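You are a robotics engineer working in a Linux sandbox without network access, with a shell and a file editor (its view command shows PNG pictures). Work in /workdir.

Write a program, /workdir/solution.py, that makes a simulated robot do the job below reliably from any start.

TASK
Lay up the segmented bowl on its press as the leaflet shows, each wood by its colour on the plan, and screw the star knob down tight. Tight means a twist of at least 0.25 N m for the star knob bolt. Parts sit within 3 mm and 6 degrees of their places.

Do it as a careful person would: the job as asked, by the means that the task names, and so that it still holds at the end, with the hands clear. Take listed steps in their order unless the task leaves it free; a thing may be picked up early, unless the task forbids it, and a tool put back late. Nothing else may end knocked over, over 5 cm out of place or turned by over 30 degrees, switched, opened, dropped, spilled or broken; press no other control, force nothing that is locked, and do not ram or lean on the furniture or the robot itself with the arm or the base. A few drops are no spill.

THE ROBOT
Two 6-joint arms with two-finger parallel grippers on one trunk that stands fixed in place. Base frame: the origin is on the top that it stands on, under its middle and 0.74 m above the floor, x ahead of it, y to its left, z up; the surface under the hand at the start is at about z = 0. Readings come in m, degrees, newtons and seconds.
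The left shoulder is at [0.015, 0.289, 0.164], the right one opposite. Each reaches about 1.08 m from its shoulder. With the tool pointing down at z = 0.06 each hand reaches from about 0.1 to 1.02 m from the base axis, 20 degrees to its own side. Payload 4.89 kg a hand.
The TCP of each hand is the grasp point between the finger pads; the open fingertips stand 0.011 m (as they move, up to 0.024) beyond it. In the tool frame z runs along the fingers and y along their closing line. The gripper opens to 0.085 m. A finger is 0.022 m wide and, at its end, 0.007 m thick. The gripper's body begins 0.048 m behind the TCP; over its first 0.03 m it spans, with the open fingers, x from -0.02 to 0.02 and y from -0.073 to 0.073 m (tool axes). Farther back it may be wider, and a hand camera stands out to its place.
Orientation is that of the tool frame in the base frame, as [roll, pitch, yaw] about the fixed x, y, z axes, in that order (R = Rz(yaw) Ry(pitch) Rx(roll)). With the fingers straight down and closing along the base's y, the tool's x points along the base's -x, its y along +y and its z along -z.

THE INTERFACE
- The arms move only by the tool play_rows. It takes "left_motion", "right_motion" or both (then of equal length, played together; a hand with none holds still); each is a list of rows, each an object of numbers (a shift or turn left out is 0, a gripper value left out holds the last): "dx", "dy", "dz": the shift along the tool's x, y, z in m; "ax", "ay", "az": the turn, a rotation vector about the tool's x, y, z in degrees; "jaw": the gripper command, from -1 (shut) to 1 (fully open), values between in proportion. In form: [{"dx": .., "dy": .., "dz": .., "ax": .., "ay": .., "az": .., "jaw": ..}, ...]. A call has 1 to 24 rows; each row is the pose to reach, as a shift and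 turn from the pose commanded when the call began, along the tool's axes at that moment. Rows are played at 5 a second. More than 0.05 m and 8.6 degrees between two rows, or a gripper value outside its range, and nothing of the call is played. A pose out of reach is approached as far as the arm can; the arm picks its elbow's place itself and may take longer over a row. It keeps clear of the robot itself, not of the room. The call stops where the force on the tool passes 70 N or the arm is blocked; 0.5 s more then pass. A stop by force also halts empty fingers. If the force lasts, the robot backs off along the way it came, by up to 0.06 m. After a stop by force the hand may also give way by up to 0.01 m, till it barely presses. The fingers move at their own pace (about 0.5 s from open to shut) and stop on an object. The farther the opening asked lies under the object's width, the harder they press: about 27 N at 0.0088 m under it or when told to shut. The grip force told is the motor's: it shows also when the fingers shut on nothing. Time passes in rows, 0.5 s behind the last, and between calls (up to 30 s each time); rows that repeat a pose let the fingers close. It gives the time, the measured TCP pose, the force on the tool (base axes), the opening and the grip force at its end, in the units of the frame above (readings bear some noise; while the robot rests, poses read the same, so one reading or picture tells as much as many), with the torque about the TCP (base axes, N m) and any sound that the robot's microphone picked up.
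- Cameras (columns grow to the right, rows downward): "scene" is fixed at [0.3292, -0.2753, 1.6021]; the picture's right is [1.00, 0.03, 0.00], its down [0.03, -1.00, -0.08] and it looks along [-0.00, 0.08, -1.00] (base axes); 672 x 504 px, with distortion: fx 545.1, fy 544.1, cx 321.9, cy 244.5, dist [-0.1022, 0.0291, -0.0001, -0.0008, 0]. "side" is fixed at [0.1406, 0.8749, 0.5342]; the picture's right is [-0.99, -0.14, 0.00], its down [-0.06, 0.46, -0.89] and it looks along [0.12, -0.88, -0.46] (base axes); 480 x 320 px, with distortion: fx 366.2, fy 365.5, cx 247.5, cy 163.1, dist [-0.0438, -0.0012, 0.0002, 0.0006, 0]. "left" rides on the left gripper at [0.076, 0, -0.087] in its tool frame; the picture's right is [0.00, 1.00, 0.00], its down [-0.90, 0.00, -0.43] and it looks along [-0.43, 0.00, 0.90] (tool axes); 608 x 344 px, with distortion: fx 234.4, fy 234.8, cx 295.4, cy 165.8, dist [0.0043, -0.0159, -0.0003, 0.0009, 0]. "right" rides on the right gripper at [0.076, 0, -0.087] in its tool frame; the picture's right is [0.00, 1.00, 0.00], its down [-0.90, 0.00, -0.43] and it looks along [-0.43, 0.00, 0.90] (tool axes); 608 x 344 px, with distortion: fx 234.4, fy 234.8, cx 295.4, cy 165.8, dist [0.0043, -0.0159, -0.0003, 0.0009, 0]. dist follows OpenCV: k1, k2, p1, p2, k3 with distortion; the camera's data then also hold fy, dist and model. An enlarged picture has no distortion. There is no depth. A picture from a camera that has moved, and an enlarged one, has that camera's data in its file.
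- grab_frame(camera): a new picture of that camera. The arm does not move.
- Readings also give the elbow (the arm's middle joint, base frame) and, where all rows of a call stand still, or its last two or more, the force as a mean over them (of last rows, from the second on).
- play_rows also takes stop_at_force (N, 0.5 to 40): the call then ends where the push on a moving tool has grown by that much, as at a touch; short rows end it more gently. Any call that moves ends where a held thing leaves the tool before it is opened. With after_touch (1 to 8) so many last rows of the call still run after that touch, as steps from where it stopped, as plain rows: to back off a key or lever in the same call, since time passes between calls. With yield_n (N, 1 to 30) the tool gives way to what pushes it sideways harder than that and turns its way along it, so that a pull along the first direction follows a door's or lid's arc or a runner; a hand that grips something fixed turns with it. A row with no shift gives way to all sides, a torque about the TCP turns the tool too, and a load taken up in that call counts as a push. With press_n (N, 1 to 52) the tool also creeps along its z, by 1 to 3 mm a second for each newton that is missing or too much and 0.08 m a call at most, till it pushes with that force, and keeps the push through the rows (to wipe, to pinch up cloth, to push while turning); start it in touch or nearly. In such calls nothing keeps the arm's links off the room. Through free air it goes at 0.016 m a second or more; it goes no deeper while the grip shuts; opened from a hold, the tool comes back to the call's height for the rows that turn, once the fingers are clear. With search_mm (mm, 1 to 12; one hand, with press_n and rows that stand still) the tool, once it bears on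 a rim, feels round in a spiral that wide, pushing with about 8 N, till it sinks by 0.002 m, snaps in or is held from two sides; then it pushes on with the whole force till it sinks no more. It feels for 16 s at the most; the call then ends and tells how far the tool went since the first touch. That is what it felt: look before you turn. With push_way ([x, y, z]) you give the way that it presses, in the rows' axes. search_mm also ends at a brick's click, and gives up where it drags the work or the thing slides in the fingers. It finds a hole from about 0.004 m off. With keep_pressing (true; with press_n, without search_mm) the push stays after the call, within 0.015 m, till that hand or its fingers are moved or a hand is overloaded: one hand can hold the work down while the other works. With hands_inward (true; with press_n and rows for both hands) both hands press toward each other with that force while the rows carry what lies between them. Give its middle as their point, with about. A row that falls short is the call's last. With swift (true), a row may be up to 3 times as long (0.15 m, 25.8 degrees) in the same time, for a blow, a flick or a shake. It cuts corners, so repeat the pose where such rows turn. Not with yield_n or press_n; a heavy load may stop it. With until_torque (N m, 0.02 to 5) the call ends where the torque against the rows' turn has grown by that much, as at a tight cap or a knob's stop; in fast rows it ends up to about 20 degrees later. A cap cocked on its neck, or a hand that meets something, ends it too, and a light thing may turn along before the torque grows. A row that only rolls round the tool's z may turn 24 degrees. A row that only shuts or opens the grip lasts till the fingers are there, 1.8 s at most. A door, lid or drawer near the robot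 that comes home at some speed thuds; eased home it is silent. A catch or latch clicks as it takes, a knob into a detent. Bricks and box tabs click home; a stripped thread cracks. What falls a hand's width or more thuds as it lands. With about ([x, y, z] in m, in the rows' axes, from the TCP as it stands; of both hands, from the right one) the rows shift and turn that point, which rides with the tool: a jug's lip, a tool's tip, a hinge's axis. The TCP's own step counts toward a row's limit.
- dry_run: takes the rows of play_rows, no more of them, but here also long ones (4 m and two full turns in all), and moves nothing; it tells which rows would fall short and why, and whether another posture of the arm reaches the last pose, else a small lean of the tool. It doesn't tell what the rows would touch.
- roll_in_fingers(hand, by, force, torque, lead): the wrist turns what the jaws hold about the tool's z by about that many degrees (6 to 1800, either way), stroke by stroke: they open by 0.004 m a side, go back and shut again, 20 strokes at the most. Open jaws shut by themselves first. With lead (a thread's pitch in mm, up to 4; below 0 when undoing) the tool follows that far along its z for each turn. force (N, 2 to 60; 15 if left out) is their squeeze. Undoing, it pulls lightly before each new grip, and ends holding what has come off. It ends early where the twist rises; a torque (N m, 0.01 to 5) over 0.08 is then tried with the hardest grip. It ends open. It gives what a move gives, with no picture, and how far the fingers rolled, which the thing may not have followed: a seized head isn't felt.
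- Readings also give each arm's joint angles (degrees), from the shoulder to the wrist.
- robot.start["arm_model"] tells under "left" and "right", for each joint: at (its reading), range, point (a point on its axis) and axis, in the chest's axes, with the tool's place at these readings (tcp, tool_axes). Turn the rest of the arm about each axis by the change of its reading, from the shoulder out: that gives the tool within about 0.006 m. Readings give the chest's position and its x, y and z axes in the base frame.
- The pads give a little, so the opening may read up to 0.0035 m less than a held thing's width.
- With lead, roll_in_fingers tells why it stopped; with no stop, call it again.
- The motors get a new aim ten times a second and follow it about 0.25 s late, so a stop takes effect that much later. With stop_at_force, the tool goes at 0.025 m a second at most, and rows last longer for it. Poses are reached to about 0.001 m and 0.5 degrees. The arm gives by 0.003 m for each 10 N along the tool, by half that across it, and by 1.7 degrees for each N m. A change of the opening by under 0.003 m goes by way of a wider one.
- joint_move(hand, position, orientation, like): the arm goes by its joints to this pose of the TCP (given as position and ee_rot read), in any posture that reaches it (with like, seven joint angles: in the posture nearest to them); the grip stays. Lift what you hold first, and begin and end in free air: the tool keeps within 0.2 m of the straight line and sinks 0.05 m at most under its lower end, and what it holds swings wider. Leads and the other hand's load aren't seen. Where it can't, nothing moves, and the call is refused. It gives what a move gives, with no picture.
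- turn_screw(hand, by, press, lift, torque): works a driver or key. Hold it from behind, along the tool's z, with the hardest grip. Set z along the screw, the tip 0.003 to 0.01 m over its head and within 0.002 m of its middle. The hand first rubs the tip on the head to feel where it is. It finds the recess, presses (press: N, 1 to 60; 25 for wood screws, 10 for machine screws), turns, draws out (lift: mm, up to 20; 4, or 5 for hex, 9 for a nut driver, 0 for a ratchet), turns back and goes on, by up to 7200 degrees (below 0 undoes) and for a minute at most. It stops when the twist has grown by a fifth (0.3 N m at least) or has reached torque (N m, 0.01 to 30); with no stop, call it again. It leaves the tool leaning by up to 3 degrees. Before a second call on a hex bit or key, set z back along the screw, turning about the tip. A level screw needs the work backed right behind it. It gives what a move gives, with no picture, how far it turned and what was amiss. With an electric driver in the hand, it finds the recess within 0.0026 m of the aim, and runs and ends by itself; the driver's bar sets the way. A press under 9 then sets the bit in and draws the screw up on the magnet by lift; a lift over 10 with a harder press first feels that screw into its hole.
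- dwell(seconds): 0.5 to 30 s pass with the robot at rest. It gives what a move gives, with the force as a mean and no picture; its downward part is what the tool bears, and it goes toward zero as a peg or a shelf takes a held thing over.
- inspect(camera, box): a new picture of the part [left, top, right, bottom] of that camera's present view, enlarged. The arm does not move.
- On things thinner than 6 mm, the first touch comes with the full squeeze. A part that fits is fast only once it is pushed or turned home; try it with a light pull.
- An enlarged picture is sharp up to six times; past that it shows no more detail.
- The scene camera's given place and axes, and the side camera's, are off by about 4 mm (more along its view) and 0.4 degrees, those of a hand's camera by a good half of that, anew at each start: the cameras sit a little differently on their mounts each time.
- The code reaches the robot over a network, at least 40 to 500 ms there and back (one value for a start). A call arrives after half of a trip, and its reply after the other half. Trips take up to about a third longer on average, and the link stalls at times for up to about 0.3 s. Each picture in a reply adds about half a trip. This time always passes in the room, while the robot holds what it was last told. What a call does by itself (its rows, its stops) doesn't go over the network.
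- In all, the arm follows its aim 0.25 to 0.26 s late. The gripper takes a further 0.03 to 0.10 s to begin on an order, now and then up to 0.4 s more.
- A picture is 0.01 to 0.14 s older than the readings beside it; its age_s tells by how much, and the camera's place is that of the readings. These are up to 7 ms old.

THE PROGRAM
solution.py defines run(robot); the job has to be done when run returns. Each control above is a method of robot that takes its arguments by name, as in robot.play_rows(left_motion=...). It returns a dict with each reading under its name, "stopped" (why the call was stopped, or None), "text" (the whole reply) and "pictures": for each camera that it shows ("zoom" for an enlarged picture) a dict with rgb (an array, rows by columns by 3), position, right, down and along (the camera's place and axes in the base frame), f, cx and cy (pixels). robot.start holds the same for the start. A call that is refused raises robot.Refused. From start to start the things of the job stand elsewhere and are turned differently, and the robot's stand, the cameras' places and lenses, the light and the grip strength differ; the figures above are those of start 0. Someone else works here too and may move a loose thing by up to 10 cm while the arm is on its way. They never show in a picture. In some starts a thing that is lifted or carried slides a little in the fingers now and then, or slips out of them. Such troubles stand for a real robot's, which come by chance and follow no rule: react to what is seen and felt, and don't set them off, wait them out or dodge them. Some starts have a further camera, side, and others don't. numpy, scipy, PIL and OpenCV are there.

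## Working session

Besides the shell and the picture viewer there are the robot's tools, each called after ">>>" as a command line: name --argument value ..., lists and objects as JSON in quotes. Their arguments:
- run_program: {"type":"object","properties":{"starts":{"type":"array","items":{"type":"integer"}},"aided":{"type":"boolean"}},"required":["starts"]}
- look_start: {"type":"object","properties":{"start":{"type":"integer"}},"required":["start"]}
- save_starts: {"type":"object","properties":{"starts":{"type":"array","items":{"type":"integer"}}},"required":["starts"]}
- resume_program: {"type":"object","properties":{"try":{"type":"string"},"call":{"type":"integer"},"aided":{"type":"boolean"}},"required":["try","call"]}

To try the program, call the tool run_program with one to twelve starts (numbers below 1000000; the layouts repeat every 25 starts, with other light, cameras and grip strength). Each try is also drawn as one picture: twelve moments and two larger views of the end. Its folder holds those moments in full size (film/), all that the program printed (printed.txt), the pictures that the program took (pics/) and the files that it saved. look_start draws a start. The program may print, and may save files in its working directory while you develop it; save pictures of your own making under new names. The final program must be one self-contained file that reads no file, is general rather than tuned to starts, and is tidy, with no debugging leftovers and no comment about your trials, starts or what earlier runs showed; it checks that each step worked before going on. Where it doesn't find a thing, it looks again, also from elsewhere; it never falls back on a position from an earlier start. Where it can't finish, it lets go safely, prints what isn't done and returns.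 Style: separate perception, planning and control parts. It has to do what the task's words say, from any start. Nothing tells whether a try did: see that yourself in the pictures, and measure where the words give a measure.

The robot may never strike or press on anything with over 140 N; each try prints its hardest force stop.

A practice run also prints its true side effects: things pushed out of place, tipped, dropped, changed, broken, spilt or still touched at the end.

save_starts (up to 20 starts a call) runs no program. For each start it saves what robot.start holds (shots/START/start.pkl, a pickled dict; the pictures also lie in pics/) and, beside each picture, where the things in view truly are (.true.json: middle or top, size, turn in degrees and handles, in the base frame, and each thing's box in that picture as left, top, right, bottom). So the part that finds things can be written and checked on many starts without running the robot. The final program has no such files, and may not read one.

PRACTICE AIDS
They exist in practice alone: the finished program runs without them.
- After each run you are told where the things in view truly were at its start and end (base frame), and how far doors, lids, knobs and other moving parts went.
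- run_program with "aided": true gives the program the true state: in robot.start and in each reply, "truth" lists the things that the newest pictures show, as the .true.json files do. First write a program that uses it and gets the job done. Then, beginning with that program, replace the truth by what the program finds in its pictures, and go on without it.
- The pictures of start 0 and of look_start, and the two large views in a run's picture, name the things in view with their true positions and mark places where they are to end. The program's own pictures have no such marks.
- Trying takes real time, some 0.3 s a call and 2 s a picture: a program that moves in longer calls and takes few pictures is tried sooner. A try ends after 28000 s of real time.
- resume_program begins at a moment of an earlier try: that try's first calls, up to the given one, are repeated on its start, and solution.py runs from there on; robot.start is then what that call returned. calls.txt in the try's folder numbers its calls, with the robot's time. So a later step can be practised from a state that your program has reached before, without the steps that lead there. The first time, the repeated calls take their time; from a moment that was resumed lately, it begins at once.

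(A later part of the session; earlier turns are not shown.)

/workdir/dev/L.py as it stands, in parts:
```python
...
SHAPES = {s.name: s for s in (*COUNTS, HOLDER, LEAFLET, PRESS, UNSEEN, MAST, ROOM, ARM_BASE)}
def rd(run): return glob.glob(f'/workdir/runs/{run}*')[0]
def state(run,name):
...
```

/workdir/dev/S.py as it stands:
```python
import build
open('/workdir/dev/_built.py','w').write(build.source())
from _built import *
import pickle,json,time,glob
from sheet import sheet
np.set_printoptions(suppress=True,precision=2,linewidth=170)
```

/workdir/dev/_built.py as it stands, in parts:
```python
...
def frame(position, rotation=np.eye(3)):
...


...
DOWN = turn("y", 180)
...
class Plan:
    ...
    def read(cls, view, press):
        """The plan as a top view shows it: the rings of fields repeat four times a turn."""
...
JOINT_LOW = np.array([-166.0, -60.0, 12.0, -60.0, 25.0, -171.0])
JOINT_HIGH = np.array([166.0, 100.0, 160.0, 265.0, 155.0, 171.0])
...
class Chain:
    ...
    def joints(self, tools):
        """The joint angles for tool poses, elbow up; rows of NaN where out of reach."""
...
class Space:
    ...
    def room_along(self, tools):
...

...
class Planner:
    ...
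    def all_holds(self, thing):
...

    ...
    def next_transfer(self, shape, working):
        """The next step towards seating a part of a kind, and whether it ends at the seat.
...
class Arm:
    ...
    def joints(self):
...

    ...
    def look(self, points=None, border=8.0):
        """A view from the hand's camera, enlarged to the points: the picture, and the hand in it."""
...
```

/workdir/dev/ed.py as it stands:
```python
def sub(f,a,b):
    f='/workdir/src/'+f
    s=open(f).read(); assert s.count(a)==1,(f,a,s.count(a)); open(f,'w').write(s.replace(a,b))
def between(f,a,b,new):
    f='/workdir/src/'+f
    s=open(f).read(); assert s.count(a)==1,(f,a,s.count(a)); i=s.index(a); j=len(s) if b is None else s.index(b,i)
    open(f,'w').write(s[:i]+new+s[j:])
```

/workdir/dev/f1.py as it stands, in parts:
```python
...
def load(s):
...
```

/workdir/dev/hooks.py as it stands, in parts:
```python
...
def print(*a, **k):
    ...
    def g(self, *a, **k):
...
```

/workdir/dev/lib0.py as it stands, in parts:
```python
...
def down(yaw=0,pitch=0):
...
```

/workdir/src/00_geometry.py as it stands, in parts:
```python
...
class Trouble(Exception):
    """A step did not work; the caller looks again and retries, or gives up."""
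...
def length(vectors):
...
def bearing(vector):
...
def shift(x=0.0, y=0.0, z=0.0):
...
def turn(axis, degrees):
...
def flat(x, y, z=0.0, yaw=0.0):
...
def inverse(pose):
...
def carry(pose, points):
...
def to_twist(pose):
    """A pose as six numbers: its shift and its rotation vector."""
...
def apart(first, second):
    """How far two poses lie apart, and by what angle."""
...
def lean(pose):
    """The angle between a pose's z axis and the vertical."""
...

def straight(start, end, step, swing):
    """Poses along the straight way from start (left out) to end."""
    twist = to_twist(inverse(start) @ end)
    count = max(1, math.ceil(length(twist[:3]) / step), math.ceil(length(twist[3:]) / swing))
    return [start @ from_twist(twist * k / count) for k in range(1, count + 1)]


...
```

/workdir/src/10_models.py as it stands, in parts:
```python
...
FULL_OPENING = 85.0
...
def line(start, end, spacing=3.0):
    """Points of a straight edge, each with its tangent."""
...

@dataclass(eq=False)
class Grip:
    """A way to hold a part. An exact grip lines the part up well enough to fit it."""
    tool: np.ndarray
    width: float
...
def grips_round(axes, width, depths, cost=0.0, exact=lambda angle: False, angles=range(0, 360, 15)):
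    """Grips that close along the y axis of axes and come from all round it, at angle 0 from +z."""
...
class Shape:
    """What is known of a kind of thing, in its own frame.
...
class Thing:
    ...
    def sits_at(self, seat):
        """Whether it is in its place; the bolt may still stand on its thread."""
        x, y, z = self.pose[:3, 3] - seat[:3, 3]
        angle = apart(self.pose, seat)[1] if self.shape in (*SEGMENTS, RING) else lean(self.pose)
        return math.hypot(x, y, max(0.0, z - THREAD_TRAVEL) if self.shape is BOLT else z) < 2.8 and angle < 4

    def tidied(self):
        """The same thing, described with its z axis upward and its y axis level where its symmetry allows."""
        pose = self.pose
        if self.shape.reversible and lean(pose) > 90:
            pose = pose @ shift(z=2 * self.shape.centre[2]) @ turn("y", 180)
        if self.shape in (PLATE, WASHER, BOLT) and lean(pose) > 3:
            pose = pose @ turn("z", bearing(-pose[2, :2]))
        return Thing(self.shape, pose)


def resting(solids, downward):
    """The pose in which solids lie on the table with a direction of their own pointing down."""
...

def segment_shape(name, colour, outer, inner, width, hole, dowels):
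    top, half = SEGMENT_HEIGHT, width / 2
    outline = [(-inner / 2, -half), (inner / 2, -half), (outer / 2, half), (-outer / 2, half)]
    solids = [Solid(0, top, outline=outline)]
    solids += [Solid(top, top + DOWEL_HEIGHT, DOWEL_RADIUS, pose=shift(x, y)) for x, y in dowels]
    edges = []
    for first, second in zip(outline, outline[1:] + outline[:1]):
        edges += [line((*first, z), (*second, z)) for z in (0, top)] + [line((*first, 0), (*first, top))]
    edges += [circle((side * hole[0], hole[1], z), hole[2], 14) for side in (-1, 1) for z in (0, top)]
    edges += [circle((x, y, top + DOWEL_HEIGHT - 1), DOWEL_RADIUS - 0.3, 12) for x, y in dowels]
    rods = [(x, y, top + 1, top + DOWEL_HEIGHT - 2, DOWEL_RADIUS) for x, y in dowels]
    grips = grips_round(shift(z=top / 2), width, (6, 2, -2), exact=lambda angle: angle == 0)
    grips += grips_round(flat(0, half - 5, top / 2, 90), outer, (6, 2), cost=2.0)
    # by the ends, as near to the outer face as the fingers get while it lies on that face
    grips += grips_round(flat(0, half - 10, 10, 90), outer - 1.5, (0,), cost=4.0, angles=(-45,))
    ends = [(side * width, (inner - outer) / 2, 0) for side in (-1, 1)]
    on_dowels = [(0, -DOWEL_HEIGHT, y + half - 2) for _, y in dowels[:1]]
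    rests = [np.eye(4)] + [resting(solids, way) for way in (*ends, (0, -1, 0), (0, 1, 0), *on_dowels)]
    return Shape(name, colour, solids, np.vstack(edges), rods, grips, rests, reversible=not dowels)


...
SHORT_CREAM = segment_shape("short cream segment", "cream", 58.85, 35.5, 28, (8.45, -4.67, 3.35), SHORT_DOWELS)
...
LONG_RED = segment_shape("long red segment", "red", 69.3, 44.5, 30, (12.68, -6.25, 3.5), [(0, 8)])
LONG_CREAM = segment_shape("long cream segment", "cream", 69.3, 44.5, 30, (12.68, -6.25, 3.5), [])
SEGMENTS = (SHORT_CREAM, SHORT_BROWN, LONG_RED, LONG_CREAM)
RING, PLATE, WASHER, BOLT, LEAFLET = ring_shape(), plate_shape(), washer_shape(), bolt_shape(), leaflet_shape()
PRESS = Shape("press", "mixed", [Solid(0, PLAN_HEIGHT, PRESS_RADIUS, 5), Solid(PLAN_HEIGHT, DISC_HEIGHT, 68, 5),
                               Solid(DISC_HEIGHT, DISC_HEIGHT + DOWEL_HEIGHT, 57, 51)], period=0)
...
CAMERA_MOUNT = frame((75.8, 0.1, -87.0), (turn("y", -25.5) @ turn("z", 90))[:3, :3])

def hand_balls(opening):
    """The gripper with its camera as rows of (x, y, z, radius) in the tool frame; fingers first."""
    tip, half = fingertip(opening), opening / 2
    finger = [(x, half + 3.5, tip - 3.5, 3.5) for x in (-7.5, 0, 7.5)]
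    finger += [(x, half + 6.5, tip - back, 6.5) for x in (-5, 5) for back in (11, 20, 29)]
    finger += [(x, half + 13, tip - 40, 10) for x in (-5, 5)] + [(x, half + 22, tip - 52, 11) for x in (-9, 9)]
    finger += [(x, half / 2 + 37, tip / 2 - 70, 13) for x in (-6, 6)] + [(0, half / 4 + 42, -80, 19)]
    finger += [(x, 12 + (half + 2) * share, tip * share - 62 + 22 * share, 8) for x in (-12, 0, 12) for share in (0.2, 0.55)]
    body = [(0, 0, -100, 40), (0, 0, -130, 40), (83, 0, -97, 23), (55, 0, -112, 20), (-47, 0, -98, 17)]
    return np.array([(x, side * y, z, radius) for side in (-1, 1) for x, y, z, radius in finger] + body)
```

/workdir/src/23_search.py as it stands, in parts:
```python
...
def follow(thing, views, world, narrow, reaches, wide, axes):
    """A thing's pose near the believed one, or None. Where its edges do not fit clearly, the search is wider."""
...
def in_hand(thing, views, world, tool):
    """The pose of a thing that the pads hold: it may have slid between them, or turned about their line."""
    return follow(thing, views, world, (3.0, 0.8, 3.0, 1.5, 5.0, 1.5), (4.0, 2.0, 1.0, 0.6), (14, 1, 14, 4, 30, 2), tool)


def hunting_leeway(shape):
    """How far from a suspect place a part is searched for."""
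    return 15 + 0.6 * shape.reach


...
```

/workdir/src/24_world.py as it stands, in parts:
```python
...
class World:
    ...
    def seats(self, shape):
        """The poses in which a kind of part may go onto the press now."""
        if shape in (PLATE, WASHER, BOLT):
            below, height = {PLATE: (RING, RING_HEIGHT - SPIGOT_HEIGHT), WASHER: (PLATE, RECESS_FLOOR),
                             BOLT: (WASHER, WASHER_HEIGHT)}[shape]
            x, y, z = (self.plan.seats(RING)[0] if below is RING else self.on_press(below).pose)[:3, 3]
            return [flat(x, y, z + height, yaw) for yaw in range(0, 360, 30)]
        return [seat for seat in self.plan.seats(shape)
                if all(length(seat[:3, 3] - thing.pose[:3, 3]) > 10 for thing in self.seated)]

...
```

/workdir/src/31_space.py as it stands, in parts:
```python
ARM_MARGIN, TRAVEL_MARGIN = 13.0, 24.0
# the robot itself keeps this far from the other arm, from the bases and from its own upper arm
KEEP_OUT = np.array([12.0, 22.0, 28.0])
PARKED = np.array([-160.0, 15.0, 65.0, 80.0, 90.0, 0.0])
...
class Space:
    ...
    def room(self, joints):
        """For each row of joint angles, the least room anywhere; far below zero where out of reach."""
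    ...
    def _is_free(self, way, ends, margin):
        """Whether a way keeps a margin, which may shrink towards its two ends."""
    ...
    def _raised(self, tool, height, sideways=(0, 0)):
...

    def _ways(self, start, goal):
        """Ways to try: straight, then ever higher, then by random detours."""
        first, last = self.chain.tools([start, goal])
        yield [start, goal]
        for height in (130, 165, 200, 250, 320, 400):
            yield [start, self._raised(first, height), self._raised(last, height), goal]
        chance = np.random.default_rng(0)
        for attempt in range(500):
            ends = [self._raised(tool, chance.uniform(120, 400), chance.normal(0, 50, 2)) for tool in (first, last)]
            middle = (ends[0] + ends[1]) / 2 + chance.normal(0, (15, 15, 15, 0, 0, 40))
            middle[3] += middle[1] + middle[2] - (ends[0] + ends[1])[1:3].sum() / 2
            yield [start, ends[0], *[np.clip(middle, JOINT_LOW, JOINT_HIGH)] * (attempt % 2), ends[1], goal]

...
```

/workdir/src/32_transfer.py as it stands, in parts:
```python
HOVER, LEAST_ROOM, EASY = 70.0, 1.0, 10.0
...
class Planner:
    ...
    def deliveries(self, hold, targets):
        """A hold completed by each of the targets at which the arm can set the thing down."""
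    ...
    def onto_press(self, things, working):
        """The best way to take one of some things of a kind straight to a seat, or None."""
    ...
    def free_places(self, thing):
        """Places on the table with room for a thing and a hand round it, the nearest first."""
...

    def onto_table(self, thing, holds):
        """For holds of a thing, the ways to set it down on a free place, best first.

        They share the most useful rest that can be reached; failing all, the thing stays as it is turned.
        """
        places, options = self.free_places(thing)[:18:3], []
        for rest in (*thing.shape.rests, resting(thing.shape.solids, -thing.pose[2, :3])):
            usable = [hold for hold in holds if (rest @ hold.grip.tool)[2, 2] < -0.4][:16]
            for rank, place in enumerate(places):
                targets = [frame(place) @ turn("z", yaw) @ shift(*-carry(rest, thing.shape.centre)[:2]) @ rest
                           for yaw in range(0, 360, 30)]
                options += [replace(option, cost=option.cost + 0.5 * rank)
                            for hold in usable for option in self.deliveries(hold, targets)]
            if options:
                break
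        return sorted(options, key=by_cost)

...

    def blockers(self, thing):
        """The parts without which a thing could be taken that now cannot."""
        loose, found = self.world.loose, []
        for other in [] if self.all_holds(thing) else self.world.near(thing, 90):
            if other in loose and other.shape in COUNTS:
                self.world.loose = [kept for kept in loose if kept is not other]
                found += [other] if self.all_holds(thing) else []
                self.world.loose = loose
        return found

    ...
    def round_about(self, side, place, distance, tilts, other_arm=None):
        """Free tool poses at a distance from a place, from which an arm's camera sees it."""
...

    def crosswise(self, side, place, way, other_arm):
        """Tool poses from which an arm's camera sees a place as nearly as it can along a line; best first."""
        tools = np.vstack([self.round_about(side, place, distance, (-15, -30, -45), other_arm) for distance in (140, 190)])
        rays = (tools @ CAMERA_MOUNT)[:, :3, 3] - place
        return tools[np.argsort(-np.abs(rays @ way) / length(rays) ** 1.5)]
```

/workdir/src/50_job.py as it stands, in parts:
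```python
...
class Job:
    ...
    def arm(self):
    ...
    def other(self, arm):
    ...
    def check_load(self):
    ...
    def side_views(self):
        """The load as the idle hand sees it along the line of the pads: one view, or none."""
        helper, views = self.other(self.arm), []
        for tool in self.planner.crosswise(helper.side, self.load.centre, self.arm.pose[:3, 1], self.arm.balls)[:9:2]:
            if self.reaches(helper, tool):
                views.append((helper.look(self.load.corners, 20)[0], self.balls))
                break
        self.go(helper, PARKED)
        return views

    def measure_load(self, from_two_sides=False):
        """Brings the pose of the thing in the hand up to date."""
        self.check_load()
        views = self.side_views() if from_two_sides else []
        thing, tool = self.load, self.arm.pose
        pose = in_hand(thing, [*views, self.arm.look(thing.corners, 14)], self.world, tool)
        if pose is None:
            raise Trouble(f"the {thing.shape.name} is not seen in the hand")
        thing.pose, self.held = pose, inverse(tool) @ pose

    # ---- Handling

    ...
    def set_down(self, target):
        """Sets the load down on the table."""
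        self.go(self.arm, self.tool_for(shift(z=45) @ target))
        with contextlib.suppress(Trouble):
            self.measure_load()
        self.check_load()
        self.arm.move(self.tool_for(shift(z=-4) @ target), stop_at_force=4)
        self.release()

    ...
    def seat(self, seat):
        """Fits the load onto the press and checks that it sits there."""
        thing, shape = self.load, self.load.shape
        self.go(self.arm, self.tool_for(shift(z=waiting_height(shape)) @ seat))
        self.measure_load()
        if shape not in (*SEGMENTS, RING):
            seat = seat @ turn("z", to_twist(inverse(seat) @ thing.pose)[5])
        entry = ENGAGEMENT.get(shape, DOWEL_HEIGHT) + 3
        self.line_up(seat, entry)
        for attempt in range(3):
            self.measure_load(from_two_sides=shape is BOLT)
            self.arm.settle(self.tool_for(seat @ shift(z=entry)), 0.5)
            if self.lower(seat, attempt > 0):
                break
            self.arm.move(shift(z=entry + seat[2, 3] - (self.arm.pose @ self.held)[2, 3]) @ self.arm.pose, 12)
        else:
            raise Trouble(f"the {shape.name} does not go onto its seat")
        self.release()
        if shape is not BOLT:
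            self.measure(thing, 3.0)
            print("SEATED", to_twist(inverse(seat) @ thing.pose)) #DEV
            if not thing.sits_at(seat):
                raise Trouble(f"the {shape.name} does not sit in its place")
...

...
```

```bash
cd /workdir; cat > solution.py <<'EOF'
def run(robot):
    r = robot.dry_run(right_motion=[{"dz": 0.004 * k} for k in range(1, 10)])
    print(r["text"])
    for k in range(9):
        r = robot.play_rows(right_motion=[{"dz": 0.0035}], stop_at_force=8)
        print(r["right_position"], r["stopped"], [l for l in r["text"].split("\n") if not l.startswith(("left_", "right_", "chest", "time"))])
EOF
```

```text
(no output)
```

>>> resume_program --try "023_start68" --call 135

```text
start 68: the program ran to its end; ended at 262 s after 10 calls; force stops 0; side effects: none; picture: runs/024_start68/film.png
truly, at the start (base frame, m): short cream segment middle [0.132, 0.057, 0.016], turned 167.0 degrees; short brown segment middle [0.245, 0.295, 0.016], turned 80.0 degrees; short cream segment middle [0.05, 0.287, 0.016], turned 21.0 degrees; short brown segment middle [0.317, 0.242, 0.016], turned -89.0 degrees; short cream segment middle [0.031, 0.205, 0.016], turned -64.0 degrees; short brown segment middle [0.352, 0.135, 0.016], turned -94.0 degrees; short cream segment middle [0.257, 0.117, 0.016], turned 2.0 degrees; short brown segment middle [0.306, 0.38, 0.016], turned 47.0 degrees; long red segment middle [0.424, 0.12, 0.016], turned 104.0 degrees; long cream segment middle [0.509, 0.254, 0.011], turned -139.0 degrees; long red segment middle [0.43, 0.342, 0.016], turned 82.0 degrees; long cream segment middle [0.339, 0.458, 0.011], turned -152.0 degrees; long red segment middle [0.549, 0.005, 0.016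], turned 74.0 degrees; long cream segment middle [0.42, 0.225, 0.011], turned -96.0 degrees; long red segment middle [0.519, 0.168, 0.016], turned -88.0 degrees; long cream segment middle [0.523, 0.342, 0.011], turned 69.0 degrees
truly, at the end (base frame, m): short cream segment middle [0.38, -0.108, 0.048], turned 180.0 degrees; short brown segment middle [0.245, 0.295, 0.016], turned 80.0 degrees; short cream segment middle [0.05, 0.287, 0.016], turned 21.0 degrees; short brown segment middle [0.317, 0.242, 0.016], turned -89.0 degrees; short cream segment middle [0.438, -0.05, 0.048], turned -90.0 degrees; short brown segment middle [0.352, 0.135, 0.016], turned -94.0 degrees; short cream segment middle [0.38, 0.008, 0.048], turned 0.0 degrees; short brown segment middle [0.306, 0.38, 0.016], turned 47.0 degrees; long red segment middle [0.424, 0.12, 0.016], turned 104.0 degrees; long cream segment middle [0.509, 0.254, 0.011], turned -139.0 degrees; long red segment middle [0.43, 0.342, 0.016], turned 82.0 degrees; long cream segment middle [0.339, 0.458, 0.011], turned -152.0 degrees; long red segment middle [0.549, 0.005, 0.016], turned 74.0 degrees; long cream segment middle [0.42, 0.225, 0.011], turned -96.0 degrees; long red segment middle [0.519, 0.168, 0.016], turned -88.0 degrees; long cream segment middle [0.523, 0.342, 0.011], turned 69.0 degrees
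right hand would fall short: row 7, 8, 9 (row 7: the arm would meet the robot's body; short by 0.005 m and 0.0 degrees; no clear posture reaches the last pose from here; it does with the tool turned by [12.0, 5.0, 8.0] degrees about the base axes)
[0.0254, 0.2771, 0.0597] None ["right joints allow a turn about the tool's z of: [280.0, -60.0]"]
[0.0266, 0.2778, 0.0575] None ["right joints allow a turn about the tool's z of: [280.0, -60.0]"]
[0.0279, 0.2775, 0.055] None ["right joints allow a turn about the tool's z of: [280.0, -60.0]"]
[0.0291, 0.2788, 0.0515] None ["right joints allow a turn about the tool's z of: [280.0, -60.0]"]
[0.0311, 0.2796, 0.049] None ["right joints allow a turn about the tool's z of: [280.0, -60.0]"]
[0.033, 0.28, 0.0456] None ["right joints allow a turn about the tool's z of: [0.0, -60.0]"]
[0.0341, 0.2806, 0.0433] None ["right joints allow a turn about the tool's z of: [0.0, -60.0]"]
[0.0342, 0.2806, 0.0432] None ["right hand out of reach, approached as far as the arm can: row 1 (row 1: the arm would meet the robot's body; short by 0.004 m and 0.0 degrees)", "right joints allow a turn about the tool's z of: [0.0, -60.0]"]
[0.0342, 0.2806, 0.0432] None ["right hand out of reach, approached as far as the arm can: row 1 (row 1: the arm would meet the robot's body; short by 0.004 m and 0.0 degrees)", "right joints allow a turn about the tool's z of: [0.0, -60.0]"]
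```

```bash
cd /workdir/dev; cat > e.py <<'EOF'
from ed import *
sub('31_space.py','KEEP_OUT = np.array([12.0, 22.0, 28.0])','KEEP_OUT = np.array([12.0, 33.0, 28.0])')
between('31_space.py','    def _ways(self',None,'''    def _ways(self, start, goal, detours):
        """Ways to try: straight, then ever higher, then by random detours."""
        first, last = self.chain.tools([start, goal])
        yield [start, goal]
        for height in (130, 165, 200, 250, 320, 400):
            yield [start, self._raised(first, height), self._raised(last, height), goal]
        chance = np.random.default_rng(0)
        for attempt in range(detours):
            ends = [self._raised(tool, chance.uniform(120, 400), chance.normal(0, 50, 2)) for tool in (first, last)]
            middle = (ends[0] + ends[1]) / 2 + chance.normal(0, (15, 15, 15, 0, 0, 40))
            middle[3] += middle[1] + middle[2] - (ends[0] + ends[1])[1:3].sum() / 2
            yield [start, ends[0], *[np.clip(middle, JOINT_LOW, JOINT_HIGH)] * (attempt % 2), ends[1], goal]

    def route(self, start, goal, margins=(TRAVEL_MARGIN, TRAVEL_MARGIN / 2, 5.0), detours=500):
        """A free way between two sets of joint angles, or None. The way back is the same one."""
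        order = 1 if start[0] <= goal[0] else -1
        stations = [start, goal][::order]
        ends = list(zip(self.chain.tools(stations)[:, :3, 3], self.room(stations)))
        for margin in margins:
            for way in map(np.array, self._ways(*stations, detours)):
                if not np.isnan(way).any() and self._is_free(way, ends, margin):
                    return way[::order]
        return None
''')
between('32_transfer.py','    def crosswise(',None,'''    def crosswise(self, side, place, way, other_arm):
        """Tool poses, easy for a parked arm to get to, from which it sees a place nearly along a line; best first."""
        tools = np.vstack([self.round_about(side, place, distance, (-15, -30, -45), other_arm)
                           for distance in (140, 190)])
        rays = (tools @ CAMERA_MOUNT)[:, :3, 3] - place
        space = self.space(side, FULL_OPENING, other_arm=other_arm)
        for tool in tools[np.argsort(-np.abs(rays @ way) / length(rays) ** 1.5)][:30]:
            if space.route(PARKED, space.chain.joints(tool)[0], [TRAVEL_MARGIN], 40) is not None:
                yield tool
''')
sub('50_job.py','''        for tool in self.planner.crosswise(helper.side, self.load.centre, self.arm.pose[:3, 1], self.arm.balls)[:9:2]:
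''','''        tools = self.planner.crosswise(helper.side, self.load.centre, self.arm.pose[:3, 1], self.arm.balls)
        for tool in itertools.islice(tools, 3):
''')
sub('50_job.py','''    def measure_load(self, from_two_sides=False):
        """Brings the pose of the thing in the hand up to date."""
        self.check_load()
        views = self.side_views() if from_two_sides else []
        thing, tool = self.load, self.arm.pose
        pose = in_hand(thing, [*views, self.arm.look(thing.corners, 14)], self.world, tool)
        if pose is None:
            raise Trouble(f"the {thing.shape.name} is not seen in the hand")
        thing.pose, self.held = pose, inverse(tool) @ pose
''','''    def measure_load(self, from_two_sides=False):
        """Brings the pose of the thing in the hand up to date."""
        self.check_load()
        views = self.side_views() if from_two_sides else []
        thing, tool = self.load, self.arm.pose
        pose = in_hand(thing, [*views, self.arm.look(thing.corners, 14)], self.world, tool)
        if pose is None:
            raise Trouble(f"the {thing.shape.name} is not seen in the hand")
        thing.pose = spun_like(pose, thing.pose) if thing.shape in TURNED_PARTS else pose
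        self.held = inverse(tool) @ thing.pose
''')
sub('50_job.py','''        self.measure_load()
        if shape not in (*SEGMENTS, RING):
            seat = seat @ turn("z", to_twist(inverse(seat) @ thing.pose)[5])
''','''        self.measure_load(from_two_sides=shape is BOLT)
''')
sub('00_geometry.py','''def straight(start''','''def spun_like(pose, other):
    """A pose, turned about its own z axis until it is most like another."""
    rest = pose[:3, :3].T @ other[:3, :3]
    return pose @ turn("z", bearing((rest[0, 0] + rest[1, 1], rest[1, 0] - rest[0, 1])))


def straight(start''')
sub('10_models.py','''PRESS = Shape(''','''TURNED_PARTS = (PLATE, WASHER, BOLT)
PRESS = Shape(''')
sub('10_models.py','if self.shape in (PLATE, WASHER, BOLT) and lean','if self.shape in TURNED_PARTS and lean')
sub('10_models.py','angle = apart(self.pose, seat)[1] if self.shape in (*SEGMENTS, RING) else lean(self.pose)','angle = lean(self.pose) if self.shape in TURNED_PARTS else apart(self.pose, seat)[1]')
sub('24_world.py','if shape in (PLATE, WASHER, BOLT):','if shape in TURNED_PARTS:')
sub('10_models.py','''    grips += grips_round(flat(0, half - 5, top / 2, 90), outer, (6, 2), cost=2.0)
    # by the ends, as near to the outer face as the fingers get while it lies on that face
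    grips += grips_round(flat(0, half - 10, 10, 90), outer - 1.5, (0,), cost=4.0, angles=(-45,))
''','''    # The ends are only held at their outer edges; on their slopes the pads would slide off.
    grips += grips_round(flat(0, half - 5, top / 2, 90), outer, (6, 2), cost=2.0, angles=range(0, 181, 15))
    by_faces = grips_round(shift(0, -4, top / 2) @ turn("x", 90), top, (6, 2, -2), cost=1.0, angles=(-56, -30, 0, 30, 56))
    grips += [grip for grip in by_faces if not any(pinches(grip, dowel) for dowel in solids[1:])]
''')
sub('10_models.py','''def segment_shape(''','''def pinches(grip, solid):
    """Whether the fingers of a grip, shut or open, would come against a solid."""
    balls = np.vstack([hand_balls(grip.width + more) for more in (0, 6, 12)])
    return np.min(solid.distance(carry(grip.tool, balls[:, :3])) - balls[:, 3]) < 2


def segment_shape(''')
s=open('/workdir/src/10_models.py').read()
a=s.index('def hand_balls(');hb=s[a:].rstrip('\n')+'\n';s=s[:a].rstrip('\n')+'\n'
s=s.replace('''@dataclass(eq=False)
class Grip:''',hb+'''

@dataclass(eq=False)
class Grip:''')
open('/workdir/src/10_models.py','w').write(s)
sub('23_search.py','''    """The pose of a thing that the pads hold: it may have slid between them, or turned about their line."""
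    return follow(thing, views, world, (3.0, 0.8, 3.0, 1.5, 5.0, 1.5), (4.0, 2.0, 1.0, 0.6), (14, 1, 14, 4, 30, 2), tool)
''','''    """The pose of a thing that the pads hold: it may have slid between them, or turned about their line."""
    for swing in (0, -8, 8, -16, 16):
        swung = Thing(thing.shape, tool @ turn("y", swing) @ inverse(tool) @ thing.pose)
        pose = follow(swung, views, world, (3, 0.8, 3, 1.5, 5, 1.5), (4, 2, 1, 0.6), (14, 1, 14, 4, 30, 2), tool)
        if pose is not None:
            return pose
    return None
''')
EOF
python e.py; tail -5 ../src/10_models.py; grep -n "without" ../src/24_world.py ../src/23_search.py; python - <<'EOF'
from S import *
for s in SEGMENTS:
    G=[g for g in s.grips if g.width==22]
    print(s.name,len(s.grips),[(round(bearing(-g.tool[:3,2])),g.cost) for g in G][::2] , len(G))
EOF
```

```text
    box((455, 600), (-1600, 1600), (0, 1500)),
    *(box(x_range, sorted((side * near, side * 1600)), (0, height)) for side in (-1, 1)
      for x_range, near, height in (((-450, 460), 830, 130), ((150, 460), 700, 310)))])

CAMERA_MOUNT = frame((75.8, 0.1, -87.0), (turn("y", -25.5) @ turn("z", 90))[:3, :3])
../src/24_world.py:26:    def things(self, without=None):
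../src/24_world.py:28:        return [thing for thing in everything if thing is not without]
../src/24_world.py:71:    def backdrop(self, picture, without=None):
../src/24_world.py:82:            if thing is not without:
short cream segment 210 [(-120, 1.3), (-120, 1.3), (-90, 1.0), (-90, 1.6), (-90, 1.3), (-60, 1.3), (-60, 1.3)] 14
short brown segment 210 [(-120, 1.3), (-120, 1.3), (-90, 1.0), (-90, 1.6), (-90, 1.3), (-60, 1.3), (-60, 1.3)] 14
long red segment 218 [(-146, 1.3), (-146, 1.3), (-120, 1.3), (-120, 1.3), (-90, 1.0), (-90, 1.6), (-90, 1.3), (-60, 1.3), (-60, 1.3), (-34, 1.3), (-34, 1.3)] 22
long cream segment 226 [(-146, 1.0), (-146, 1.6), (-146, 1.3), (-120, 1.0), (-120, 1.6), (-120, 1.3), (-90, 1.0), (-90, 1.6), (-90, 1.3), (-60, 1.0), (-60, 1.6), (-60, 1.3), (-34, 1.0), (-34, 1.6), (-34, 1.3)] 30
```

```bash
cd /workdir/dev; cat > e.py <<'EOF'
from ed import *
sub('10_models.py','shift(0, -4, top / 2) @ turn("x", 90), top, (6, 2, -2), cost=1.0, angles=(-56, -30, 0, 30, 56))','shift(0, -6, top / 2) @ turn("x", 90), top, (8, 4, 0), 1.0, angles=(-56, -30, 0, 30, 56))')
between('23_search.py','    for swing in (0, -8','def hunting_leeway','''    believed = thing.pose
    for swing in (0, -8, 8, -16, 16):
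        thing.pose = tool @ turn("y", swing) @ inverse(tool) @ believed
        pose = follow(thing, views, world, (3, 0.8, 3, 1.5, 5, 1.5), (4, 2, 1, 0.6), (14, 1, 14, 4, 30, 2), tool)
        if pose is not None:
            break
    thing.pose = believed
    return pose


''')
EOF
python e.py; cat > q23.py <<'EOF'
# chain of transfers from every rest
from L import *
import sys
from multiprocessing import Pool
def one(a):
    name,k,yaw=a
    w,P,d=state('023_start56',sorted(glob.glob(rd('023_start56')+'/state*'))[0][-13:-4]);sh=SHAPES[name]
    t=[t for t in w.loose if t.shape is sh][0];w.loose=[o for o in w.loose if o.shape is not sh or o is t]
    t.pose=flat(300,330,0,yaw)@sh.rests[k];out=[];t0=time.time()
    for _ in range(5):
        try: tr,fin=P.next_transfer(sh,None)
        except Trouble as e: out.append(str(e));break
        out.append(f'{tr.side[0]} w{tr.grip.width:.0f} c{tr.cost:.0f} tilt{lean(tr.thing.pose@tr.grip.tool@DOWN):.0f}>{lean(tr.target@tr.grip.tool@DOWN):.0f} rest{[i for i,r in enumerate(sh.rests) if length(r[2,:3]-tr.target[2,:3])<0.01]}'+('' if tr.thing is t else ' OTHER'))
        tr.thing.pose=tr.target
        if fin: break
    return f'{name} rest{k} yaw{yaw} {time.time()-t0:.0f}s: '+' | '.join(out)
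if __name__=='__main__':
    for s in Pool(2).imap(one,[(s.name,k,yaw) for s in (SHORT_CREAM,LONG_RED,LONG_CREAM) for k in range(1,len(s.rests)) for yaw in ((0,100) if k==4 else (40,))]): print(s,flush=True)
EOF
OMP_NUM_THREADS=1 python q23.py
```

```text
short cream segment rest1 yaw40 3s: r w28 c6 tilt49>45 rest[0] | r w28 c4 tilt0>0 rest[0]
short cream segment rest2 yaw40 2s: l w28 c6 tilt49>45 rest[0] | l w28 c4 tilt0>0 rest[0]
short cream segment rest3 yaw40 1s: l w59 c9 tilt30>60 rest[0] | r w28 c4 tilt0>0 rest[0]
short cream segment rest4 yaw0 16s: r w22 c4 tilt0>0 rest[4] | r w22 c4 tilt0>0 rest[4] | r w22 c4 tilt0>0 rest[4] | r w22 c4 tilt0>0 rest[4] | r w22 c4 tilt0>0 rest[4]
short cream segment rest4 yaw100 15s: r w22 c4 tilt0>0 rest[4] | r w22 c4 tilt0>0 rest[4] | r w22 c4 tilt0>0 rest[4] | r w22 c4 tilt0>0 rest[4] | r w22 c4 tilt0>0 rest[4]
short cream segment rest5 yaw40 4s: l w28 c7 tilt39>63 rest[1] | r w28 c8 tilt37>60 rest[0] | r w28 c4 tilt0>0 rest[0]
long red segment rest1 yaw40 3s: r w30 c6 tilt49>45 rest[0] | r w30 c4 tilt0>0 rest[0]
long red segment rest2 yaw40 3s: l w30 c6 tilt49>45 rest[0] | l w30 c4 tilt0>0 rest[0]
long red segment rest3 yaw40 2s: l w69 c9 tilt30>60 rest[0] | r w30 c4 tilt0>0 rest[0]
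long red segment rest4 yaw0 16s: r w22 c4 tilt0>0 rest[4] | r w22 c3 tilt0>0 rest[4] | r w22 c3 tilt0>0 rest[4] | r w22 c3 tilt0>0 rest[4] | r w22 c3 tilt0>0 rest[4]
long red segment rest4 yaw100 17s: r w22 c4 tilt0>0 rest[4] | r w22 c3 tilt0>0 rest[4] | r w22 c3 tilt0>0 rest[4] | r w22 c3 tilt0>0 rest[4] | r w22 c3 tilt0>0 rest[4]
long red segment rest5 yaw40 13s: l w30 c7 tilt37>62 rest[1] | r w30 c3 tilt22>22 rest[1] | r w30 c3 tilt22>22 rest[1] | r w30 c3 tilt22>22 rest[1] | r w30 c3 tilt22>22 rest[1]
long cream segment rest1 yaw40 3s: r w30 c6 tilt49>45 rest[0] | l w30 c4 tilt0>0 rest[0]
long cream segment rest2 yaw40 3s: l w30 c6 tilt49>45 rest[0] | l w30 c4 tilt0>0 rest[0]
long cream segment rest3 yaw40 2s: l w69 c9 tilt30>60 rest[0] | l w30 c4 tilt0>0 rest[0]
long cream segment rest4 yaw0 14s: r w22 c3 tilt0>0 rest[4] | r w22 c3 tilt0>0 rest[4] | r w22 c3 tilt0>0 rest[4] | r w22 c3 tilt0>0 rest[4] | r w22 c3 tilt0>0 rest[4]
long cream segment rest4 yaw100 14s: r w22 c4 tilt0>0 rest[4] | r w22 c3 tilt0>0 rest[4] | r w22 c3 tilt0>0 rest[4] | r w22 c3 tilt0>0 rest[4] | r w22 c3 tilt0>0 rest[4]
```

```bash
cd /workdir/dev; cat > q24.py <<'EOF'
from L import *
w,P,d=state('023_start56',sorted(glob.glob(rd('023_start56')+'/state*'))[0][-13:-4]);sh=LONG_CREAM
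t=[t for t in w.loose if t.shape is sh][0];w.loose=[t]
for k in (4,1):
  for yaw in range(0,360,45):
    t.pose=flat(300,330,0,yaw)@sh.rests[k]
    H=P.all_holds(t)
    print(k,yaw,[(i,len([h for h in H if (r@h.grip.tool)[2,2]<-0.4])) for i,r in enumerate(sh.rests)], sorted({(h.side[0],round(lean(t.pose@h.grip.tool@DOWN))) for h in H if h.grip.width in (22,30)}))
t.pose=flat(300,330,0,0)@sh.rests[4]
for g in sh.grips:
    if g.width==22 and lean(t.pose@g.tool@DOWN)>50: print([round(lean(r@g.tool@DOWN)) for r in sh.rests],[ (P.chains[s].joints(t.pose@g.tool)[0].round(),P.space(s,22,t).room_along((t.pose@g.tool)[None]).round(1)) for s in P.chains])
EOF
OMP_NUM_THREADS=1 python q24.py
```

```text
4 0 [(0, 0), (1, 0), (2, 3), (3, 0), (4, 27)] [('l', 0), ('l', 30), ('r', 0), ('r', 30), ('r', 56)]
4 45 [(0, 0), (1, 0), (2, 6), (3, 0), (4, 30)] [('l', 0), ('l', 30), ('l', 56), ('r', 0), ('r', 30), ('r', 56)]
4 90 [(0, 0), (1, 0), (2, 3), (3, 0), (4, 27)] [('l', 0), ('l', 30), ('l', 56), ('r', 0), ('r', 30)]
4 135 [(0, 0), (1, 0), (2, 0), (3, 0), (4, 24)] [('l', 0), ('l', 30), ('r', 0), ('r', 30)]
4 180 [(0, 0), (1, 3), (2, 3), (3, 0), (4, 36)] [('l', 0), ('l', 30), ('l', 56), ('r', 0), ('r', 30), ('r', 56)]
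4 225 [(0, 0), (1, 6), (2, 0), (3, 0), (4, 30)] [('l', 0), ('l', 30), ('l', 56), ('r', 0), ('r', 30), ('r', 56)]
4 270 [(0, 0), (1, 3), (2, 0), (3, 0), (4, 24)] [('l', 0), ('l', 30), ('l', 56), ('r', 0), ('r', 30)]
4 315 [(0, 0), (1, 0), (2, 0), (3, 0), (4, 24)] [('l', 0), ('l', 30), ('r', 0), ('r', 30)]
1 0 [(0, 8), (1, 71), (2, 0), (3, 0), (4, 3)] [('l', 22), ('l', 27), ('l', 37), ('l', 49), ('l', 62), ('r', 22), ('r', 27), ('r', 37), ('r', 49), ('r', 56), ('r', 62)]
1 45 [(0, 27), (1, 76), (2, 0), (3, 0), (4, 6)] [('l', 22), ('l', 27), ('l', 37), ('l', 49), ('l', 56), ('l', 62), ('r', 22), ('r', 27), ('r', 37), ('r', 49), ('r', 56)]
1 90 [(0, 27), (1, 75), (2, 0), (3, 0), (4, 3)] [('l', 22), ('l', 27), ('l', 37), ('l', 49), ('l', 56), ('l', 62), ('r', 22), ('r', 27), ('r', 37), ('r', 49)]
1 135 [(0, 30), (1, 54), (2, 0), (3, 0), (4, 0)] [('l', 22), ('l', 27), ('l', 37), ('l', 49), ('l', 62), ('r', 27), ('r', 37), ('r', 49), ('r', 62)]
1 180 [(0, 12), (1, 24), (2, 0), (3, 0), (4, 3)] [('l', 22), ('l', 27), ('l', 37), ('l', 49), ('l', 56)]
1 225 [(0, 8), (1, 29), (2, 0), (3, 0), (4, 0)] [('l', 37), ('l', 49), ('r', 22), ('r', 27), ('r', 37), ('r', 49)]
1 270 [(0, 0), (1, 27), (2, 0), (3, 0), (4, 0)] [('l', 49), ('r', 22), ('r', 27), ('r', 37), ('r', 49)]
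1 315 [(0, 0), (1, 45), (2, 0), (3, 0), (4, 0)] [('l', 27), ('l', 37), ('l', 49), ('l', 62), ('r', 22), ('r', 27), ('r', 37), ('r', 49), ('r', 62)]
[90, 168, 56, 124, 56] [(array([ 32.,  14., 139., 115., 134., 139.]), array([-6.8])), (array([ 54.,  50., 103., 203.,  61., -22.]), array([-6.8]))]
[90, 168, 56, 124, 56] [(array([ 33.,  14., 139., 114., 134., 139.]), array([-4.5])), (array([ 53.,  49., 104., 203.,  60., -23.]), array([-4.5]))]
[90, 168, 56, 124, 56] [(array([ 33.,  13., 138., 113., 134., 140.]), array([-2.3])), (array([ 53.,  49., 104., 203.,  60., -23.]), array([-2.3]))]
[90, 168, 56, 124, 56] [(array([ 32.,  14., 139., 115., 134., -41.]), array([-11.])), (array([ 54.,  50., 103., 203.,  61., 158.]), array([9.8]))]
[90, 168, 56, 124, 56] [(array([ 33.,  14., 139., 114., 134., -41.]), array([-9.9])), (array([ 53.,  49., 104., 203.,  60., 157.]), array([12.]))]
[90, 168, 56, 124, 56] [(array([ 33.,  13., 138., 113., 134., -40.]), array([-8.8])), (array([ 53.,  49., 104., 203.,  60., 157.]), array([14.2]))]
[90, 56, 168, 124, 56] [(array([-59.,  -3., 155., 100.,  65.,  18.]), array([-25.9])), (array([nan, nan, nan, nan, nan, nan]), array([-99.]))]
[90, 56, 168, 124, 56] [(array([-60.,  -4., 155.,  99.,  65.,  18.]), array([-25.8])), (array([nan, nan, nan, nan, nan, nan]), array([-99.]))]
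[90, 56, 168, 124, 56] [(array([-60.,  -4., 154.,  98.,  66.,  18.]), array([-25.4])), (array([nan, nan, nan, nan, nan, nan]), array([-99.]))]
[90, 56, 168, 124, 56] [(array([ -59.,   -3.,  155.,  100.,   65., -162.]), array([-6.8])), (array([nan, nan, nan, nan, nan, nan]), array([-99.]))]
[90, 56, 168, 124, 56] [(array([ -60.,   -4.,  155.,   99.,   65., -162.]), array([-4.5])), (array([nan, nan, nan, nan, nan, nan]), array([-99.]))]
[90, 56, 168, 124, 56] [(array([ -60.,   -4.,  154.,   98.,   66., -162.]), array([-2.3])), (array([nan, nan, nan, nan, nan, nan]), array([-99.]))]
```

```bash
cd /workdir/dev; cat > e.py <<'EOF'
from ed import *
sub('10_models.py','''    by_faces = grips_round(shift(0, -6, top / 2) @ turn("x", 90), top, (8, 4, 0), 1.0, angles=(-56, -30, 0, 30, 56))
''','''    by_faces = grips_round(shift(0, -6, top / 2) @ turn("x", 90), top, (8, 4, 0), 1.0,
                           angles=(-64, -49, -30, 0, 30, 49, 64))
''')
between('32_transfer.py','    def onto_table(','    def blockers(','''    def onto_rest(self, thing, holds, rest, places):
        """For holds of a thing, the best way to each pose in which it lies in a rest at one of some places."""
        usable, best = [hold for hold in holds if (rest @ hold.grip.tool)[2, 2] < -0.4][:16], {}
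        centred = shift(*-carry(rest, thing.shape.centre)[:2]) @ rest
        for rank, place in enumerate(places):
            targets = [frame(place) @ turn("z", yaw) @ centred for yaw in range(0, 360, 30)]
            for option in sorted((option for hold in usable for option in self.deliveries(hold, targets)), key=by_cost):
                best.setdefault(option.target.tobytes(), replace(option, cost=option.cost + 0.5 * rank))
        return sorted(best.values(), key=by_cost)

    def onto_table(self, thing, holds):
        """For holds of a thing, the ways to set it down on a free place, best first.

        They share the most useful rest that can be reached; failing all, the thing stays as it is turned.
        """
        places = self.free_places(thing)[:18:3]
        rests = (*thing.shape.rests, resting(thing.shape.solids, -thing.pose[2, :3]))
        return next(filter(None, (self.onto_rest(thing, holds, rest, places) for rest in rests)), [])

    def onward(self, thing, working):
        """The best next step for a thing that lies on the table: to the press, or into a more useful rest."""
        if thing.at_ease:
            return self.onto_press([thing], working)
        better = itertools.takewhile(lambda rest: rest[2, :3] @ thing.pose[2, :3] < 0.99, thing.shape.rests)
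        holds, place = self.all_holds(thing), thing.centre * (1, 1, 0)
        return next((option for rest in better for option in self.onto_rest(thing, holds, rest, [place])), None)

    def _cost_from(self, option):
        """What it would cost to go on from where an option sets a thing down."""
        thing, pose = option.thing, option.thing.pose
        thing.pose = option.target
        onward = self.onward(thing, option.side)
        thing.pose = pose
        return math.inf if onward is None else onward.cost

    def all_holds(self, thing):
        holds = [hold for side in self.chains for hold in self.holds(side, thing, thing.shape.grips)]
        return sorted(holds, key=by_cost)

    def aside(self, thing, needed):
        """The best way to move a thing to a free place: if it is needed, so that it can go on from there."""
        options, judged = self.onto_table(thing, self.all_holds(thing)), []
        for option in options[:30] if needed else ():
            judged.append(replace(option, cost=max(option.cost, self._cost_from(option))))
            if judged[-1].cost < max(EASY, option.cost + 1):
                break
        judged = [option for option in judged if option.cost < math.inf]
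        return min(judged if judged or (needed and thing.at_ease) else options, key=by_cost, default=None)

''')
EOF
python e.py; sed -i 's/((0,100) if k==4 else (40,))/((0,135,250) if k==4 else (40,270))/' q23.py; OMP_NUM_THREADS=1 python q23.py
```

```text
short cream segment rest1 yaw40 3s: r w28 c6 tilt49>45 rest[0] | r w28 c4 tilt0>0 rest[0]
short cream segment rest1 yaw270 7s: r w28 c7 tilt27>27 rest[1] | l w28 c7 tilt49>45 rest[0] | r w28 c4 tilt0>0 rest[0]
short cream segment rest2 yaw40 3s: l w28 c6 tilt49>45 rest[0] | l w28 c4 tilt0>0 rest[0]
short cream segment rest2 yaw270 3s: r w28 c7 tilt49>45 rest[0] | r w28 c4 tilt0>0 rest[0]
short cream segment rest3 yaw40 1s: l w59 c9 tilt30>60 rest[0] | r w28 c4 tilt0>0 rest[0]
short cream segment rest3 yaw270 2s: r w59 c8 tilt45>45 rest[0] | l w28 c4 tilt0>0 rest[0]
short cream segment rest4 yaw0 3s: l w22 c8 tilt49>64 rest[2] | l w28 c7 tilt37>60 rest[0] | r w28 c4 tilt0>0 rest[0]
short cream segment rest4 yaw135 6s: r w22 c7 tilt0>0 rest[4] | l w22 c8 tilt49>64 rest[2] | l w28 c7 tilt37>60 rest[0] | r w28 c4 tilt0>0 rest[0]
short cream segment rest4 yaw250 7s: r w22 c8 tilt0>0 rest[4] | l w22 c8 tilt49>64 rest[1] | r w28 c6 tilt49>45 rest[0] | r w28 c4 tilt0>0 rest[0]
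short cream segment rest5 yaw40 8s: l w28 c8 tilt51>49 rest[1] | r w28 c7 tilt49>45 rest[0] | r w28 c4 tilt0>0 rest[0]
short cream segment rest5 yaw270 5s: r w28 c8 tilt51>49 rest[2] | l w28 c6 tilt49>45 rest[0] | l w28 c4 tilt0>0 rest[0]
long red segment rest1 yaw40 3s: r w30 c6 tilt49>45 rest[0] | r w30 c4 tilt0>0 rest[0]
long red segment rest1 yaw270 5s: r w30 c8 tilt22>22 rest[1] | r w30 c8 tilt37>60 rest[0] | r w30 c4 tilt0>0 rest[0]
long red segment rest2 yaw40 2s: l w30 c6 tilt49>45 rest[0] | l w30 c4 tilt0>0 rest[0]
long red segment rest2 yaw270 2s: r w30 c7 tilt49>45 rest[0] | r w30 c4 tilt0>0 rest[0]
long red segment rest3 yaw40 1s: l w69 c9 tilt30>60 rest[0] | r w30 c4 tilt0>0 rest[0]
long red segment rest3 yaw270 2s: r w69 c8 tilt45>45 rest[0] | l w30 c4 tilt0>0 rest[0]
long red segment rest4 yaw0 3s: l w22 c8 tilt49>63 rest[2] | l w30 c7 tilt49>45 rest[0] | r w30 c4 tilt0>0 rest[0]
long red segment rest4 yaw135 6s: r w22 c7 tilt0>0 rest[4] | l w22 c8 tilt49>63 rest[2] | l w30 c7 tilt37>60 rest[0] | l w30 c4 tilt0>0 rest[0]
long red segment rest4 yaw250 4s: l w22 c7 tilt49>63 rest[1] | r w30 c6 tilt49>45 rest[0] | r w30 c4 tilt0>0 rest[0]
long red segment rest5 yaw40 4s: l w30 c8 tilt37>62 rest[1] | r w30 c8 tilt37>60 rest[0] | r w30 c4 tilt0>0 rest[0]
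long red segment rest5 yaw270 5s: r w30 c7 tilt49>49 rest[2] | l w30 c6 tilt49>45 rest[0] | l w30 c4 tilt0>0 rest[0]
long cream segment rest1 yaw40 3s: r w30 c6 tilt49>45 rest[0] | l w30 c4 tilt0>0 rest[0]
long cream segment rest1 yaw270 5s: r w30 c7 tilt22>22 rest[1] | l w30 c7 tilt62>30 rest[0] | l w30 c3 tilt0>0 rest[0]
long cream segment rest2 yaw40 3s: l w30 c6 tilt49>45 rest[0] | l w30 c4 tilt0>0 rest[0]
long cream segment rest2 yaw270 2s: r w30 c7 tilt49>45 rest[0] | r w30 c4 tilt0>0 rest[0]
long cream segment rest3 yaw40 1s: l w69 c9 tilt30>60 rest[0] | l w30 c4 tilt0>0 rest[0]
long cream segment rest3 yaw270 2s: r w69 c8 tilt45>45 rest[0] | l w30 c4 tilt0>0 rest[0]
long cream segment rest4 yaw0 4s: l w22 c7 tilt49>63 rest[2] | l w30 c7 tilt37>60 rest[0] | l w30 c4 tilt0>0 rest[0]
long cream segment rest4 yaw135 7s: r w22 c7 tilt0>0 rest[4] | l w22 c7 tilt49>63 rest[2] | l w30 c6 tilt49>45 rest[0] | l w30 c4 tilt0>0 rest[0]
long cream segment rest4 yaw250 8s: r w22 c7 tilt0>0 rest[4] | l w22 c7 tilt64>48 rest[1] | l w30 c7 tilt37>60 rest[0] | r w30 c4 tilt0>0 rest[0]
```

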